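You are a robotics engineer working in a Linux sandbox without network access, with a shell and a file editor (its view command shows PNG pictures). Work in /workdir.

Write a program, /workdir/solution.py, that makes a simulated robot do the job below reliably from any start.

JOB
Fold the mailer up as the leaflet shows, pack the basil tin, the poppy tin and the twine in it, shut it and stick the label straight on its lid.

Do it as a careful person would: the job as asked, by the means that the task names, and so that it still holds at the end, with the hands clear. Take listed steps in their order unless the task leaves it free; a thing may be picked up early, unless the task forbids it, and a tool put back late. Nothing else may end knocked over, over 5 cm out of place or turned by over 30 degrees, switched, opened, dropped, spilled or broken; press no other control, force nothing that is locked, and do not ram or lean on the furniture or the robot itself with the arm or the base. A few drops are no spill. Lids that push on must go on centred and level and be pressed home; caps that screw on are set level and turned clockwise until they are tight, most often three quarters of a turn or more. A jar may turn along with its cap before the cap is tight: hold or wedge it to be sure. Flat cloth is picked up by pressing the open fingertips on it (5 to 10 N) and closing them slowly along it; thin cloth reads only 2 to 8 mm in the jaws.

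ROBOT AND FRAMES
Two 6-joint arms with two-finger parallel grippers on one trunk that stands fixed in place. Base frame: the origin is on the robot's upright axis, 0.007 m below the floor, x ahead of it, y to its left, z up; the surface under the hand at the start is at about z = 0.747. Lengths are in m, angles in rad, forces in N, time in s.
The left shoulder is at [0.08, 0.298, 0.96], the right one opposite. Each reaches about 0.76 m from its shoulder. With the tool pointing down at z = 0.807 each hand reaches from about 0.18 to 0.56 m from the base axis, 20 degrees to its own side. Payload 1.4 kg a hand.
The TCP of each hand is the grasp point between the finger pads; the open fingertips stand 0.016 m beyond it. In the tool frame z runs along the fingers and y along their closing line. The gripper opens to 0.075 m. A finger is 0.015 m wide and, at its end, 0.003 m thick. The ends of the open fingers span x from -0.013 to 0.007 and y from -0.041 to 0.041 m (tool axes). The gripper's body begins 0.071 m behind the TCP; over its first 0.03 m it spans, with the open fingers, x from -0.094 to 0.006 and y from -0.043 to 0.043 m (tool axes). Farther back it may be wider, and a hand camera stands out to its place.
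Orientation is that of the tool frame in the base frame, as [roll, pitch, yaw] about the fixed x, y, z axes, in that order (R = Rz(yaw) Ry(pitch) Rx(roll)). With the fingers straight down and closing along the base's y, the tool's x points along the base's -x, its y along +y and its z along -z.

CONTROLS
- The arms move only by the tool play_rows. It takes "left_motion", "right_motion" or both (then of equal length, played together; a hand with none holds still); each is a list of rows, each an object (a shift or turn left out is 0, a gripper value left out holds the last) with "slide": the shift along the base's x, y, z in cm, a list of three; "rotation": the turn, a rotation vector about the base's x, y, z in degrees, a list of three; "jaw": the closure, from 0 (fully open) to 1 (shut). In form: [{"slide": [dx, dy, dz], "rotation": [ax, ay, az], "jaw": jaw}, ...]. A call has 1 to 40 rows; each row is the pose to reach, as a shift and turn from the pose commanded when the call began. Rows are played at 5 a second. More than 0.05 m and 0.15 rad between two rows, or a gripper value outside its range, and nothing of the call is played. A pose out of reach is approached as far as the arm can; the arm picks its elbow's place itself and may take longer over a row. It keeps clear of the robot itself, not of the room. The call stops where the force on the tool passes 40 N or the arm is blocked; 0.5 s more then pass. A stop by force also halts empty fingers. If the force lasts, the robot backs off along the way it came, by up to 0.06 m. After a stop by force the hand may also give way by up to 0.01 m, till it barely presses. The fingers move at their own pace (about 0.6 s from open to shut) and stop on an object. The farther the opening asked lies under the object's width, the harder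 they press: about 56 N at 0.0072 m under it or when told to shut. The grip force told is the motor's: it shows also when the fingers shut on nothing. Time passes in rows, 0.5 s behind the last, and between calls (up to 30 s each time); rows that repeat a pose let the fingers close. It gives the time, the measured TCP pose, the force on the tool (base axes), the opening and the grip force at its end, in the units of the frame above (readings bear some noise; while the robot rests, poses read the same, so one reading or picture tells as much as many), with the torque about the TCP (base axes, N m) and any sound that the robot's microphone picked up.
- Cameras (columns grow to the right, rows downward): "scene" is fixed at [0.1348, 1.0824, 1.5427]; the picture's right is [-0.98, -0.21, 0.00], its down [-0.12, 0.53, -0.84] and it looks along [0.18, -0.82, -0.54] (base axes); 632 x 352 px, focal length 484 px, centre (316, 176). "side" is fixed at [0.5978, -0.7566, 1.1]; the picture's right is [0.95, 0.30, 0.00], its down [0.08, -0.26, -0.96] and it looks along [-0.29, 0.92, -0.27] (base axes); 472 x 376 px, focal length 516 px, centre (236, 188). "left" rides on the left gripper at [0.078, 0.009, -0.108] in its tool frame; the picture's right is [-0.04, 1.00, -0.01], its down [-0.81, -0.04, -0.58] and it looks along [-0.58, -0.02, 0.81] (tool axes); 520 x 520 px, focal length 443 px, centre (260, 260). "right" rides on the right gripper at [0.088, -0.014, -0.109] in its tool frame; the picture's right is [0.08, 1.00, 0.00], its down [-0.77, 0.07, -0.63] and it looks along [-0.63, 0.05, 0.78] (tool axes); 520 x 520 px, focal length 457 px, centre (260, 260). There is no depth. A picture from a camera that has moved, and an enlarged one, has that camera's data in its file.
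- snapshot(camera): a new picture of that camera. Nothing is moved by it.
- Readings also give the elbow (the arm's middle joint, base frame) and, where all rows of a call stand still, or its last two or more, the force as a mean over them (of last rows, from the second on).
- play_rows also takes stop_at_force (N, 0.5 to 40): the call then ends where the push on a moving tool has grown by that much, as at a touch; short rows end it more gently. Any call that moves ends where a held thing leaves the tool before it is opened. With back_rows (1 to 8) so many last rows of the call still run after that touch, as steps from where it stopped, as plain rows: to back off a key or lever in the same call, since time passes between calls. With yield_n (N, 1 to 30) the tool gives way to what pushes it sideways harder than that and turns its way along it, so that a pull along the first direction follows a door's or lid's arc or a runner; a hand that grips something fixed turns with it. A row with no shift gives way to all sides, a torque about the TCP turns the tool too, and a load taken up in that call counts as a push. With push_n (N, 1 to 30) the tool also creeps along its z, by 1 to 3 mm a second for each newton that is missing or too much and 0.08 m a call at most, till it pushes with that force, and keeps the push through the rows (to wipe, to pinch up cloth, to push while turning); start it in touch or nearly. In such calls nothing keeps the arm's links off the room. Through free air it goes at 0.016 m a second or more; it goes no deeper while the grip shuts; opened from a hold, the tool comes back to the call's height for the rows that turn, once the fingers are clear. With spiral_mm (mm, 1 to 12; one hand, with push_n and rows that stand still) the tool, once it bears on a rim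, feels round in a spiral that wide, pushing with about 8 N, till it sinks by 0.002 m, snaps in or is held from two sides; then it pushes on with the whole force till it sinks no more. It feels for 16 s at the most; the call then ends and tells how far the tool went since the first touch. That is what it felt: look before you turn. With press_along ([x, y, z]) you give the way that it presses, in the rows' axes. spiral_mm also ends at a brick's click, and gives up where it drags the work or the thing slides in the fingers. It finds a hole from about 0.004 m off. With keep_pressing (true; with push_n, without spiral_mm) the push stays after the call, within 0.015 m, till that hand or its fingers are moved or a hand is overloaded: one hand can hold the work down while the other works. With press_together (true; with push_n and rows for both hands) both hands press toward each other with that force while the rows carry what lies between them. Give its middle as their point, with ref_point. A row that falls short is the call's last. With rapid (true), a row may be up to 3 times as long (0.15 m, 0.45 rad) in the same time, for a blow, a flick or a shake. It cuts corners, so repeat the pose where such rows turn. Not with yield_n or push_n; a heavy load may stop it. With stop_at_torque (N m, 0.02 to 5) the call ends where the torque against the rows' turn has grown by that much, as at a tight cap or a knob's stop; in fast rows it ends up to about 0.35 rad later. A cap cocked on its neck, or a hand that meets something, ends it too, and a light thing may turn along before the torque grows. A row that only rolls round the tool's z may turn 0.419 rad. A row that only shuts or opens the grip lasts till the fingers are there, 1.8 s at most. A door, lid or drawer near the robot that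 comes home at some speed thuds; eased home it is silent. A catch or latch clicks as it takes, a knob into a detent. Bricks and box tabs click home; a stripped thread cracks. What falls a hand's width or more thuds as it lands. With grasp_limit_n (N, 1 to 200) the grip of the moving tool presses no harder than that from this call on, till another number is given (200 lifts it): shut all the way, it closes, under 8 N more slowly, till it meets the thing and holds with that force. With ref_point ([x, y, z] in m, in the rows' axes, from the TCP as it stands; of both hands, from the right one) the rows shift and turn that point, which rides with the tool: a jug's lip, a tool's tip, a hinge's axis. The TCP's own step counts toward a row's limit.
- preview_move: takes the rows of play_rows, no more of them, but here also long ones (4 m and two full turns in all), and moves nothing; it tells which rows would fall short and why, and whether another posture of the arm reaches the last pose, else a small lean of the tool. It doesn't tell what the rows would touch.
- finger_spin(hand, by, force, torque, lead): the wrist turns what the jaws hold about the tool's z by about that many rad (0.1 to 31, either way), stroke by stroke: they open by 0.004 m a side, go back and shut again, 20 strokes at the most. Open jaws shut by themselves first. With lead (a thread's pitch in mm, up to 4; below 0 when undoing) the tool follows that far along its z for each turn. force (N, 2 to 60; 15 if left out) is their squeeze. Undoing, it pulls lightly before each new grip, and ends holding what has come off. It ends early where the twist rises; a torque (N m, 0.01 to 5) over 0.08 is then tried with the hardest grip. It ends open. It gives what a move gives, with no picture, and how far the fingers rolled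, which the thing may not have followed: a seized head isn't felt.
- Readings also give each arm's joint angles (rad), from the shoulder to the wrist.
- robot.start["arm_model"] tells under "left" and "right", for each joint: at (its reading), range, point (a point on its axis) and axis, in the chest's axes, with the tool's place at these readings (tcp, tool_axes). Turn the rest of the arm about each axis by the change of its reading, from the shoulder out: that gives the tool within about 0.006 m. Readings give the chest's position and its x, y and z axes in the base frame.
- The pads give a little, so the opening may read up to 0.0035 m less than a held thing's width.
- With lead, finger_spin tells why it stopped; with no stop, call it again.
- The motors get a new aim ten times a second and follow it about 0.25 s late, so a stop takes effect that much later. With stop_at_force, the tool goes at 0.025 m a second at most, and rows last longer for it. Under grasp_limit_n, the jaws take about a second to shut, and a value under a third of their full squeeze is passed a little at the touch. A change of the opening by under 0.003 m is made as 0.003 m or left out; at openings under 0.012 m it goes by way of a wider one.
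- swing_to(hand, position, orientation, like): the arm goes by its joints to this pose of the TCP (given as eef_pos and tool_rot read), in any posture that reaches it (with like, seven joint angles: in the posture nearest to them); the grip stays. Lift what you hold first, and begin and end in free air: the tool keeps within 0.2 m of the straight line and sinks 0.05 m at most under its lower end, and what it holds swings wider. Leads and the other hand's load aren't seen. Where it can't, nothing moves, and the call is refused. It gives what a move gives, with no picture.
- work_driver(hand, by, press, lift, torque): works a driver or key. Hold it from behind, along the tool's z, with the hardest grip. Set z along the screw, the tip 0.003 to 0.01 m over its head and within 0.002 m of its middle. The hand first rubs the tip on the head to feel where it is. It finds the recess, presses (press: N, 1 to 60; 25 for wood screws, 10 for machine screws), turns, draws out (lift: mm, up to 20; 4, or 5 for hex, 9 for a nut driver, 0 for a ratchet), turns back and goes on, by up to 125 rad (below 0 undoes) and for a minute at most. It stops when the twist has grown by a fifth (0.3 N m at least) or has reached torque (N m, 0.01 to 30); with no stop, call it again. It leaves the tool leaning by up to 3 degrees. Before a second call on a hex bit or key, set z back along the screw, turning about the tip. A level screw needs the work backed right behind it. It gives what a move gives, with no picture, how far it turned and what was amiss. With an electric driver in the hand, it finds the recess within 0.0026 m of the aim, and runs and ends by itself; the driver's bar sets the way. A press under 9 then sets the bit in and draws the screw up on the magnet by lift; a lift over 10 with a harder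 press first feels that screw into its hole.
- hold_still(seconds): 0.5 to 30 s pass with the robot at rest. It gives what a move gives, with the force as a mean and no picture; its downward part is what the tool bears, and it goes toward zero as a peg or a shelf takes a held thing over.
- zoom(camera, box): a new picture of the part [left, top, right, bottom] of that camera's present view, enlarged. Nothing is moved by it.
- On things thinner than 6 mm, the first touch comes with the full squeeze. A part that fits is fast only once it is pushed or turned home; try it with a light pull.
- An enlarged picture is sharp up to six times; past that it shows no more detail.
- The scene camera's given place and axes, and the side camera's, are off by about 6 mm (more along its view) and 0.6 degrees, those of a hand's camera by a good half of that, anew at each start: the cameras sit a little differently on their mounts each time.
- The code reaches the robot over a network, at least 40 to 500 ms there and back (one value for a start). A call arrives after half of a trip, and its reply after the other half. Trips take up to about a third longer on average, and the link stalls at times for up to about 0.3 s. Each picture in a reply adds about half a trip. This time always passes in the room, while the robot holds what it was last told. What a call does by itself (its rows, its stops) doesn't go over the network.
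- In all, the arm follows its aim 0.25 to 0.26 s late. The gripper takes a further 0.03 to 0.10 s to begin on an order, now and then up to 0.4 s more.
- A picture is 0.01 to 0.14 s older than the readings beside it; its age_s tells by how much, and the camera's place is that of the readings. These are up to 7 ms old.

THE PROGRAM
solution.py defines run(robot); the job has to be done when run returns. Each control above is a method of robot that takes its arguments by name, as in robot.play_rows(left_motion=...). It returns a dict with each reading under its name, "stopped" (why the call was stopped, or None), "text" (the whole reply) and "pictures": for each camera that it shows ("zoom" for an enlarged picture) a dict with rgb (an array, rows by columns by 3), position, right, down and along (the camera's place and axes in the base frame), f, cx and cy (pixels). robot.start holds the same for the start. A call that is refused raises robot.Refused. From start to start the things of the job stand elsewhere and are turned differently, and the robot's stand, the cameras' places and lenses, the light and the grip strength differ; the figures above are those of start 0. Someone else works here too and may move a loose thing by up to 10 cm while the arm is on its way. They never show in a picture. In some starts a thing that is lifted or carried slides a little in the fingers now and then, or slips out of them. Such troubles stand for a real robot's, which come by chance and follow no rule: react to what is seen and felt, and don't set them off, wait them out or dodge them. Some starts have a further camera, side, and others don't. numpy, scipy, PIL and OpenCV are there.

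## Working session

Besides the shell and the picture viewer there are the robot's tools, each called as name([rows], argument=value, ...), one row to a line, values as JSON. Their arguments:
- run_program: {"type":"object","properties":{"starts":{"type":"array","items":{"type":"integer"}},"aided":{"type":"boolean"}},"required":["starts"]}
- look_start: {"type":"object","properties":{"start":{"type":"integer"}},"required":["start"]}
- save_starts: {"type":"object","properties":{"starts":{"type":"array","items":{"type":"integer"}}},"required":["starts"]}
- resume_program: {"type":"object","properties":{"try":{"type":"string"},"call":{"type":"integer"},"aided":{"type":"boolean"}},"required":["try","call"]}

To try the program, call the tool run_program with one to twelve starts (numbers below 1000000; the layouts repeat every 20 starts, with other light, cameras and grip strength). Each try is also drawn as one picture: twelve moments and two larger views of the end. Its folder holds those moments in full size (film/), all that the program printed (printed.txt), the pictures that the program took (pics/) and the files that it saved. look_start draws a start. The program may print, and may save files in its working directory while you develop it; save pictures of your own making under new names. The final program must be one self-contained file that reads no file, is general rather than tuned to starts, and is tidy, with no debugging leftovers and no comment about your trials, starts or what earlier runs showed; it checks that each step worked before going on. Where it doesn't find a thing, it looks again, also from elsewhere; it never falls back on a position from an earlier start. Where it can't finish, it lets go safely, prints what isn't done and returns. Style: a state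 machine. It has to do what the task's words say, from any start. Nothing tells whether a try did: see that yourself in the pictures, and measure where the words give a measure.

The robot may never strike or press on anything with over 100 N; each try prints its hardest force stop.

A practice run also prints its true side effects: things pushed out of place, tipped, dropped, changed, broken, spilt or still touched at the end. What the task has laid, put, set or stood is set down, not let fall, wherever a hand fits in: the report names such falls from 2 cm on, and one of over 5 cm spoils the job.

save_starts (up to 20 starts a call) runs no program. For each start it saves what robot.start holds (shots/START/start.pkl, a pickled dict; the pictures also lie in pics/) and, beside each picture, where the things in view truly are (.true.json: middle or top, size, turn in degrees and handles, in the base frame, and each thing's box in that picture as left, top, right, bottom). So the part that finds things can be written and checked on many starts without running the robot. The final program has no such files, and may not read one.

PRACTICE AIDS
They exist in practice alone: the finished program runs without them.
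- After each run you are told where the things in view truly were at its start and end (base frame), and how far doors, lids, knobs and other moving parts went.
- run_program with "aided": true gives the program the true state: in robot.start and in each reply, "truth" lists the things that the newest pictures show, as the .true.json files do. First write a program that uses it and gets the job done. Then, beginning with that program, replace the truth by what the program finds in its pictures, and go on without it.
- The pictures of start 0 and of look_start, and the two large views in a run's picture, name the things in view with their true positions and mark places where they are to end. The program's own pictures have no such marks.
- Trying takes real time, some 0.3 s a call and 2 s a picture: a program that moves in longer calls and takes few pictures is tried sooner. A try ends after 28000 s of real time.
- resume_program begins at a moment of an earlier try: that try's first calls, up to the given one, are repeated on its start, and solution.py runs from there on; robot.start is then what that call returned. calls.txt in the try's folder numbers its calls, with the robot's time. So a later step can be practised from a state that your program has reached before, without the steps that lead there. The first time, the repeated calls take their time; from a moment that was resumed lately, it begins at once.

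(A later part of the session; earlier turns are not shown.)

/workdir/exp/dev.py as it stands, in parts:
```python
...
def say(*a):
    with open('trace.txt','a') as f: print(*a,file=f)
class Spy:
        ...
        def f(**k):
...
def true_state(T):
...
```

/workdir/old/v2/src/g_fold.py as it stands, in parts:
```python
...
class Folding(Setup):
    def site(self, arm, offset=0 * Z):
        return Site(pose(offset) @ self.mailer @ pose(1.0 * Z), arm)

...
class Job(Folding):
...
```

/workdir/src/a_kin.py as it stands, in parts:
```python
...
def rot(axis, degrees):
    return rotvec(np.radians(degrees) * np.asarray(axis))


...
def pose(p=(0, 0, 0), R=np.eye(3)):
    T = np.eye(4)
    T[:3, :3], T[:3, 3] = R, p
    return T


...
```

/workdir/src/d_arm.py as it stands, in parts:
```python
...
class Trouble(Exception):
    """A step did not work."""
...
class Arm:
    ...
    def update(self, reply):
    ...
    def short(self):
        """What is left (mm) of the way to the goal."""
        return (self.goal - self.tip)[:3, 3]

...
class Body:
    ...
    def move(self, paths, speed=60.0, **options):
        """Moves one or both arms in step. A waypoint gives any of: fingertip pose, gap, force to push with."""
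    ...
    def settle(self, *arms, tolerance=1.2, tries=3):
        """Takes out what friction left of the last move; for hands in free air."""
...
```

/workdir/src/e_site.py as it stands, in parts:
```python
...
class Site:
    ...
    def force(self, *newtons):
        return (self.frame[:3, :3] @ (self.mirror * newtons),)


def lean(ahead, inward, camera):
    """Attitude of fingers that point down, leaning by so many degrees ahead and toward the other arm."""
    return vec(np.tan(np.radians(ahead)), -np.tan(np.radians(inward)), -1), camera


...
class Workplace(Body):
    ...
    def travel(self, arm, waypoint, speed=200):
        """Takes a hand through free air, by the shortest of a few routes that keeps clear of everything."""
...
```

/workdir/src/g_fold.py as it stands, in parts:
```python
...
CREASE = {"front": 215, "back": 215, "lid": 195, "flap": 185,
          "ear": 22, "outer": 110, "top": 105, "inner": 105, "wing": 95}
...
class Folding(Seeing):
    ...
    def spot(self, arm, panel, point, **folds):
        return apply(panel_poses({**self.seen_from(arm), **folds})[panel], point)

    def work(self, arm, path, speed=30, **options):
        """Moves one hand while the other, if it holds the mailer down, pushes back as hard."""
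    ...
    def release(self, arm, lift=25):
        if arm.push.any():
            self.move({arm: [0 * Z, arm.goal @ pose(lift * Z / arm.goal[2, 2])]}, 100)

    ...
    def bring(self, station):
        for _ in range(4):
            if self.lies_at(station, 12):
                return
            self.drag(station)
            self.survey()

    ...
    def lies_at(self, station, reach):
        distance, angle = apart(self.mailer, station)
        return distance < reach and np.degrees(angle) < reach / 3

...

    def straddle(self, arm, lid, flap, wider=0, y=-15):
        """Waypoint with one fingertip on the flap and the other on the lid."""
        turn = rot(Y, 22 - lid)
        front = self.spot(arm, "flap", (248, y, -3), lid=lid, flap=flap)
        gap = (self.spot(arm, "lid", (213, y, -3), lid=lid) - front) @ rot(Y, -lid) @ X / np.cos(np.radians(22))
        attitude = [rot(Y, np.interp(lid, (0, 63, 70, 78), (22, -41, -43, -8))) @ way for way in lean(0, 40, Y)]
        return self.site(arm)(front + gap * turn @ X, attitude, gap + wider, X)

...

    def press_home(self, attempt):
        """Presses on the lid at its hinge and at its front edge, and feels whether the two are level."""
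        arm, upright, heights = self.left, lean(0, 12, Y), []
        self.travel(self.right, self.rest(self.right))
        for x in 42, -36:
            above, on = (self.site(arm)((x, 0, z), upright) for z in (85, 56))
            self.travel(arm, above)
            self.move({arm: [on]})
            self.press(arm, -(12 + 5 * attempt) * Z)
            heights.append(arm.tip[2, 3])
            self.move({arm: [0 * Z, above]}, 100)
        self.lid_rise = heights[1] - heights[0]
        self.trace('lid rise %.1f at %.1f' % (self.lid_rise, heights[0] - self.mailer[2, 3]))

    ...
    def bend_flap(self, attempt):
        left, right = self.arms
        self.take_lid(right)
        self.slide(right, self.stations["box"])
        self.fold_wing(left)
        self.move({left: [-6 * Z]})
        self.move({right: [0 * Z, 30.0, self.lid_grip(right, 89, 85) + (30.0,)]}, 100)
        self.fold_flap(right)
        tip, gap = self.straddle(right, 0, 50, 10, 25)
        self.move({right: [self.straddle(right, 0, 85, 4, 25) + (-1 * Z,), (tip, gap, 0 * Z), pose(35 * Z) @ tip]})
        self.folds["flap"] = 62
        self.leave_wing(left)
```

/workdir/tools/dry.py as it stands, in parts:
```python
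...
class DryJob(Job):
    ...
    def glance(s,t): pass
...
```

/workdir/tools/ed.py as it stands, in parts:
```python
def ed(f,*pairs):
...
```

View /workdir/v/b.png

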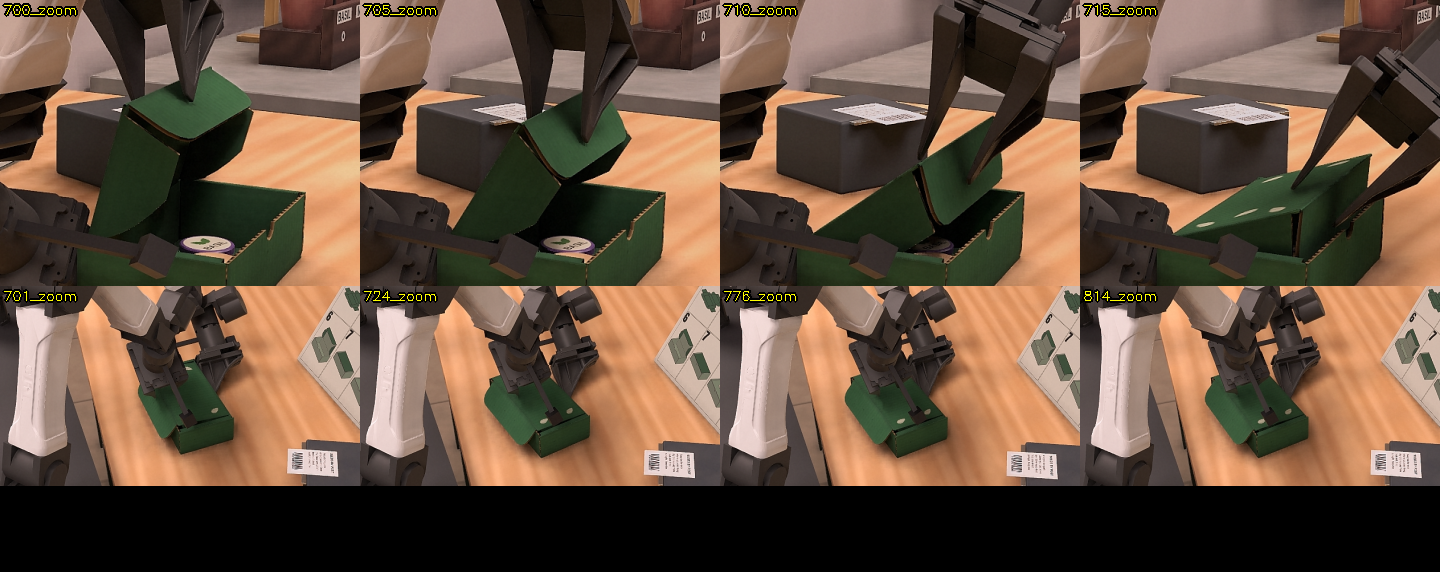

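```bash
cd /workdir; cat tools/ed.py; python3 - <<'EOF'
exec(open('tools/ed.py').read())
s=open('src/g_fold.py').read()
a=s.index('    def straddle('); b=s.index('    def press_home(')
s=s[:a]+'''    def straddle(self, arm, lid, flap, lever, wider=0, y=-15):
        """Waypoint with one fingertip on the flap, so far from its crease, and the other on the lid."""
        slant = min(22 + lid, 32)
        front = self.spot(arm, "flap", (213 + lever, y, -3), lid=lid, flap=flap)
        gap = (self.spot(arm, "lid", (213, y, -3), lid=lid) - front) @ rot(Y, -lid) @ X / np.cos(np.radians(slant))
        attitude = [rot(Y, np.interp(lid, (10, 70, 78), (22, -38, -8))) @ way for way in lean(0, 40, Y)]
        return self.site(arm)(front + gap * rot(Y, slant - lid) @ X, attitude, gap + wider, X)

    def lid_force(self, arm, lid, along):
        """The force that turns the lid to this angle while the flap is pushed along it."""
        rest = max(0, self.folds["lid"])
        across = (CREASE["lid"] * np.interp(lid, (rest, rest / 0.58 + 12), (0, 1)) - 22 * along) / 80
        return self.site(arm).force(*rot(Y, -lid) @ (-across, 0, -along))

    def pinch_flap(self, arm, lever):
        """Pushes the flap down onto the wings and pinches it to the lid. Gives the lever that the finger got on it."""
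        lid, rest = max(0, self.folds["lid"]), min(80, self.folds["flap"])
        tip, gap = self.straddle(arm, lid, rest - 14, lever, 12)
        above, astride = (pose(self.site(arm).force(*rot(Y, -lid) @ (12, 0, up))[0]) @ tip for up in (30, 0))
        self.travel(arm, (above, gap))
        self.move({arm: [astride]})
        self.settle(arm, tolerance=2, tries=2)
        self.work(arm, [self.straddle(arm, lid + ahead, flap, lever) + self.lid_force(arm, lid + ahead, along)
                        for ahead, flap, along in ((0, rest + 3, 0.3), (3, 90, 3), (6, 104, 4.2), (10, 118, 5))])
        self.glance('pushed %s' % arm.short().round())
        planned = arm.gap_aim
        self.move({arm: [planned - 8, planned - 18, planned - 18, planned - 18]}, grasp_limit_n=PINCH)
        self.glance('pinched %.1f of %.1f' % (arm.gap, planned))
        if arm.gap < planned - 16.5:
            raise Trouble("the fingers missed the flap")
        return lever + 0.9 * (arm.gap - planned)

    def lower_lid(self, arm, lever):
        """Lowers the pinched lid till the flap is behind the front wall."""
        squeeze = arm.gap - 8
        for lid in [a for a in (25, 45, 62) if a > self.folds["lid"] + 15] + [70]:
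            self.work(arm, [(self.straddle(arm, degrees, 116, lever)[0], squeeze) + self.lid_force(arm, degrees, ALONG)
                            for degrees in (lid - 5, lid)])
            self.glance('lid %d %s %.1f' % (lid, arm.short().round(), arm.gap))
            if arm.gap < squeeze + 1 or arm.short()[2] < -22:
                raise Trouble("the lid does not go down with its flap in")

    def shut_lid(self, attempt):
        """Tucks the flap in and presses the lid down, while the other hand stands behind the mailer as a stop."""
        if not self.lies_at(self.stations["box"], 27):
            self.bring(self.stations["box"])
        arm, stop = self.right, self.left
        behind = [self.site(stop)(point, lean(0, 57, -X)) for point in ((85, 60, 40), (72, 34, 8), (63, 32, 1))]
        self.travel(stop, behind[0])
        self.move({stop: behind[1:]})
        self.settle(stop, tolerance=2, tries=1)
        self.move({stop: [-6 * Z]})
        lever = self.pinch_flap(arm, (39, 44, 34)[attempt % 3])
        self.lower_lid(arm, lever)
        for lid, press, wider in (73, 3.5, 3), (78, 4.5, 3), (86, 6, 20), (90, 12, 20):
            self.work(arm, [self.straddle(arm, lid, 116, lever, wider) + (-press * Z,)] * 2, 50)
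            self.glance('lid %d %s' % (lid, arm.short().round()))
        self.folds.update(lid=91, flap=89)
        self.release(arm, 40)
        self.move({stop: [0 * Z, behind[1], behind[0]]})

'''+s[b:]
s=s.replace("self.straddle(right, 0, 50, 10, 25)","self.straddle(right, 0, 50, 35, 10, 25)").replace("self.straddle(right, 0, 85, 4, 25)","self.straddle(right, 0, 85, 35, 4, 25)")
open('src/g_fold.py','w').write(s)
EOF
cat > exp/pinch.py <<'EOF'
_pf=Job.pinch_flap
def pf(job,arm,lever):
    M=job.mailer
    for dx,dz in TRIALS:
        say('trial',dx,dz); job.mailer=M@pose((dx,0,dz)); lid=max(0,job.folds['lid'])
        try: l=_pf(job,arm,lever); say('   lever %.0f'%l)
        except Trouble as e: say('  !!',e); l=lever
        tip,gap=job.straddle(arm,lid,45,l,10)
        job.work(arm,[job.straddle(arm,lid+6,105,l,6)+job.lid_force(arm,lid+6,3),job.straddle(arm,lid,80,l,6)+(-1*Z,),(tip,gap,0*Z),(pose(30*Z)@tip,)],60)
        job.mailer=M; job.glance('let'); m,f=true_state(job.robot.truth); job.folds.update({k:f[k] for k in('lid','flap') if k in f})
        if m is not None: M=job.mailer=job.tie@m
    job.mailer=M@pose(LAST); return _pf(job,arm,lever)
Job.pinch_flap=pf
EOF
E=pinch ./mk "STATE='/workdir/runs/085_start205/state_627_SHUT.pkl'; TRIES={'SHUT':2}; STOP='HOME'; VIEW=['side',(10,-15,100),260]; GLANCE='SHUT'; PINCH=12; ALONG=3; TRIALS=[(0,0),(6,0),(-6,0),(11,0),(-11,0),(4,5),(-4,-5)]; LAST=(5,0,0)"
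```

```text
def ed(f,*pairs):
    p='/workdir/'+(f if '/' in f else [x for x in __import__('glob').glob('src/%s_*.py'%f,root_dir='/workdir')][0]); s=open(p).read()
    for a,b in zip(pairs[::2],pairs[1::2]):
        if isinstance(a,tuple):
            i=s.index(a[0]); j=s.index(a[1],i+1) if a[1] else len(s); s=s[:i]+b+s[j:]
        else:
            assert s.count(a)==1,(s.count(a),a); s=s.replace(a,b)
    open(p,'w').write(s)
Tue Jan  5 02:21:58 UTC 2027
```

resume_program(try="085_start205", call=627, aided=true)

```text
start 205: the program ran to its end; ended at 1597 s after 192 calls; force stops 0; side effects: none; picture: runs/088_start205/film.png
truly, at the start (base frame, m): mailer middle [0.347, -0.016, 0.74], turned -98.0 degrees; basil tin middle [0.513, 0.257, 0.747], turned -92.0 degrees; mailer inside top [0.351, -0.017, 0.741], turned -98.0 degrees; poppy tin middle [0.556, 0.124, 0.747], turned -176.0 degrees; twine middle [0.555, 0.344, 0.748], turned -14.0 degrees; label middle [0.518, -0.299, 0.813], turned -118.0 degrees; mailer left inner wall middle [0.374, 0.174, 0.74], turned to 0.0 degrees (shut 90.0, open 0.0); mailer left wall top middle [0.369, 0.144, 0.74], turned to 0.0 degrees (shut 90.0, open 0.0); mailer right outer wall middle [0.329, -0.146, 0.74], turned to -0.0 degrees (shut 90.0, open 0.0); mailer left outer wall middle [0.365, 0.113, 0.74], turned to -0.0 degrees (shut 90.0, open 0.0); mailer right front ear middle [0.251, -0.128, 0.74], turned to -0.0 degrees (shut 90.0, open 0.0); mailer right wall top middle [0.325, -0.177, 0.74], turned to 0.0 degrees (shut 90.0, open 0.0); mailer left front ear middle [0.285, 0.117, 0.74], turned to -0.0 degrees (shut 90.0, open 0.0); mailer front wall middle [0.267, -0.005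, 0.74], turned to -0.0 degrees (shut 90.0, open 0.0); mailer right back ear middle [0.409, -0.15, 0.74], turned to 0.0 degrees (shut 90.0, open 0.0); mailer left back ear middle [0.443, 0.095, 0.74], turned to 0.0 degrees (shut 90.0, open 0.0)
truly, at the end (base frame, m): basil tin middle [0.416, -0.058, 0.75], turned -96.0 degrees; label middle [0.518, -0.299, 0.813], turned -118.0 degrees; mailer left wall top middle [0.372, 0.089, 0.795], turned to 80.9 degrees (shut 90.0, open 0.0); mailer right wall top middle [0.415, -0.107, 0.795], turned to 83.2 degrees (shut 90.0, open 0.0); mailer left outer wall middle [0.372, 0.092, 0.767], turned to 89.6 degrees (shut 90.0, open 0.0); mailer left lid wing middle [0.376, 0.076, 0.773], turned to 103.1 degrees (shut 90.0, open 0.0); mailer left inner wall middle [0.373, 0.085, 0.769], turned to 98.3 degrees (shut 90.0, open 0.0); mailer right lid wing middle [0.414, -0.098, 0.772], turned to 92.7 degrees (shut 90.0, open 0.0); mailer right outer wall middle [0.416, -0.11, 0.767], turned to 89.5 degrees (shut 90.0, open 0.0); mailer right inner wall middle [0.415, -0.103, 0.769], turned to 96.0 degrees (shut 90.0, open 0.0); mailer lid middle [0.395, -0.009, 0.792], turned to 91.5 degrees (shut 90.0, open 0.0); mailer front wall middle [0.341, -0.021, 0.767], turned to 89.4 degrees (shut 90.0, open 0.0); mailer tuck flap middle [0.344, -0.02, 0.766], turned to 88.0 degrees (shut 90.0, open 0.0); mailer back wall middle [0.446, 0.002, 0.767], turned to 91.0 degrees (shut 90.0, open 0.0); label feeder middle [0.554, -0.318, 0.776], turned -118.0 degrees; leaflet middle [0.782, -0.14, 0.871], turned -89.0 degrees
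truly, parts that move: mailer left inner wall turns from 90 (shut) to 0 (open) degrees: 0 at the start, 0 to 98.3 on the way, 98.3 at the end; mailer left wall top turns from 90 (shut) to 0 (open) degrees: 0 at the start, 0 to 80.9 on the way, 80.9 at the end; mailer right outer wall turns from 90 (shut) to 0 (open) degrees: -0 at the start, -0 to 89.5 on the way, 89.5 at the end; mailer left outer wall turns from 90 (shut) to 0 (open) degrees: -0 at the start, -0 to 89.6 on the way, 89.6 at the end; mailer right front ear turns from 90 (shut) to 0 (open) degrees: -0 at the start, -0 to 89.5 on the way, 89.5 at the end; mailer right wall top turns from 90 (shut) to 0 (open) degrees: 0 at the start, 0 to 83.2 on the way, 83.2 at the end; mailer left front ear turns from 90 (shut) to 0 (open) degrees: -0 at the start, -0 to -0 on the way, -0 at the end; mailer front wall turns from 90 (shut) to 0 (open) degrees: -0 at the start, -0 to 89.8 on the way, 89.4 at the end
Trouble in shutting the lid: the lid does not go down with its flap in
SHUT2 HOME
```

```bash
cd /workdir; ./show 088_start205 SHUT HOME; ls runs/088_start205/pics | tail -50
```

```text
SHUT #0 call 627 t 0
trial 0 0
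 pushed [ 9. 3. -3.] [637] d [-3 -1 0] 0.9 Fl=111 L=16 LI=98 LO=90 LW=103 RW=93
 pinched 39.7 of 46.1 [639] d [-3 -1 0] 0.7 Fl=116 L=14
 lever 33
 let [641] d [0 1 0] -0.3 Fl=64 L=3
trial 6 0
 pushed [ 8. 4. -2.] [646] d [-6 0 0] 0.2 Fl=116 L=13
 pinched 43.5 of 46.1 [648] d [-6 0 0] 0.1 
 lever 37
 let [650] d [1 0 0] -0.1 Fl=68 L=3
trial -6 0
 pushed [-1. 2. -3.] [656] d [6 0 0] -0.1 Fl=114 L=14
 pinched 42.6 of 46.1 [658] d [5 0 0] 0.0 Fl=116
 lever 36
 let [660] d [-1 0 0] -0.0 Fl=69 L=4
trial 11 0
 unsettled [664] [ 2. 1. -8.] [2. 1. 8.]
 pushed [11. 3. -3.] [666] d [-11 0 0] 0.1 Fl=116 L=14
 pinched 40.6 of 46.1 [668] d [-10 0 0] -0.1 L=13
 lever 34
 let [670] d [1 1 0] 0.2 Fl=69 L=2
trial -11 0
 pushed [ -9. 1. -43.] [675] d [11 0 0] 0.0 L=6
 pinched 29.8 of 46.1 [677] d [11 0 0] -0.1 L=9
 lever 24
 let [679] d [-1 0 0] 0.1 L=4
trial 4 5
 pushed [6. 5. 2.] [685] d [-4 0 -5] 0.0 Fl=116 L=13
 pinched 44.5 of 46.1 [687] d [-4 0 -5] -0.2 
 lever 38
 let [689] d [1 1 0] -0.1 Fl=69 L=3
trial -4 -5
 pushed [ 2. 2. -6.] [694] d [4 0 5] -0.0 Fl=116 L=15
 pinched 44.5 of 46.1 [696] d [4 0 5] -0.1 
 lever 38
 let [698] d [-1 0 0] 0.0 Fl=69 L=4
 pushed [ 7. 3. -3.] [704] d [-5 0 0] -0.2 Fl=116 L=12
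 pinched 44.2 of 46.1 [706] d [-5 0 0] -0.0 
 lid 25 [ 6. 3. -4.] 43.2 [708] d [-5 0 0] -0.1 L=21
 lid 45 [ 7. 3. -3.] 42.2 [710] d [-4 0 0] -0.1 L=43
 lid 62 [11. 4. 9.] 38.7 [712] d [-4 0 0] -0.3 L=73
 lid 70 [10. 4. 7.] 36.8 [714] d [-4 0 0] -0.2 L=80
!! Trouble in shutting the lid: the lid does not go down with its flap in
 fit [728] 0.77 moved 6 11 7.7 L=41 Fl=85 | Fl=85/100
SHUT #1 call 728 t 1426
trial 0 0
 pushed [-22. 5. -7.] [738] d [-1 0 0] -0.0 L=74 Fl=100
 pinched 34.6 of 51.1 [740] d [-1 0 0] -0.0 
 !! the fingers missed the flap
 let [742] d [-4 0 0] -0.2 L=76
trial 6 0
 pushed [-1. -3. -8.] [747] d [-2 0 1] 0.3 tilt[1] L=82 Fl=97
 pinched 48.3 of 51.1 [749] d [-3 0 0] 0.3 tilt[1] Fl=106
 lever 41
 let [751] d [-3 0 0] 1.1 Fl=98 L=80
trial -6 0
 pushed [-13. -6. -12.] [755] d [12 1 0] -1.2 L=83 Fl=95
 pinched 37.8 of 51.1 [757] d [12 0 0] -0.7 tilt[1] Fl=105
 lever 32
 let [759] d [6 0 0] -0.8 Fl=95
trial 11 0
 pushed [ 6. -3. -13.] [764] d [-11 0 0] -0.0 L=86
 pinched 48.3 of 51.1 [766] d [-11 0 0] -0.0 Fl=98
 lever 41
 let [768] d [-4 0 0] 0.6 Fl=94
trial -11 0
 pushed [-16. -10. -17.] [774] d [14 1 0] -1.2 
 pinched 34.6 of 51.1 [776] d [14 1 0] -1.0 
 !! the fingers missed the flap
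 let [778] d [2 1 0] -0.8 
trial 4 5
 pushed [-33. -7. -23.] [782] d [-3 0 -5] -0.2 Fl=92
 pinched 34.2 of 51.1 [784] d [-3 0 -5] -0.2 
 !! the fingers missed the flap
 let [786] d [-2 0 0] 0.6 L=88
trial -4 -5
 pushed [ -7. -8. -13.] [791] d [8 1 5] -0.8 L=92 Fl=88
 pinched 47.4 of 51.1 [793] d [8 1 5] -0.8 
 lever 41
 let [795] d [-3 2 0] 0.0 
 pushed [ -1. -6. -13.] [800] d [2 0 0] -0.9 
 pinched 47.4 of 51.1 [802] d [2 1 0] -0.8 
 lid 70 [16. -2. 9.] 40.6 [804] d [ 4 -1 0] 1.7 
 lid 73 [11. 14. 18.] [806] d [ 6 -6 0] 4.7 
 lid 78 [ 3. 12. 12.] [808] d [ 5 -6 0] 4.8 
 lid 86 [-3. 10. 4.] [810] d [ 6 -6 0] 4.8 
 lid 90 [-3. 11. 2.] [812] d [ 6 -6 0] 4.8 
 fit [819] 0.89 moved 7 -5 5.0 L=97 | 
HOME #0 call 819 t 1597
814_zoom.json
814_zoom.png
818_zoom.json
818_zoom.png
820_zoom.json
820_zoom.png
823_zoom.json
823_zoom.png
828_zoom.json
828_zoom.png
830_zoom.json
830_zoom.png
832_zoom.json
832_zoom.png
838_zoom.json
838_zoom.png
840_zoom.json
840_zoom.png
842_zoom.json
842_zoom.png
846_zoom.json
846_zoom.png
848_zoom.json
848_zoom.png
850_zoom.json
850_zoom.png
855_zoom.json
855_zoom.png
857_zoom.json
857_zoom.png
859_zoom.json
859_zoom.png
864_zoom.json
864_zoom.png
867_zoom.json
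867_zoom.png
869_zoom.json
869_zoom.png
871_zoom.json
871_zoom.png
873_zoom.json
873_zoom.png
875_zoom.json
875_zoom.png
877_zoom.json
877_zoom.png
883_left.json
883_left.png
884_right.json
884_right.png
```

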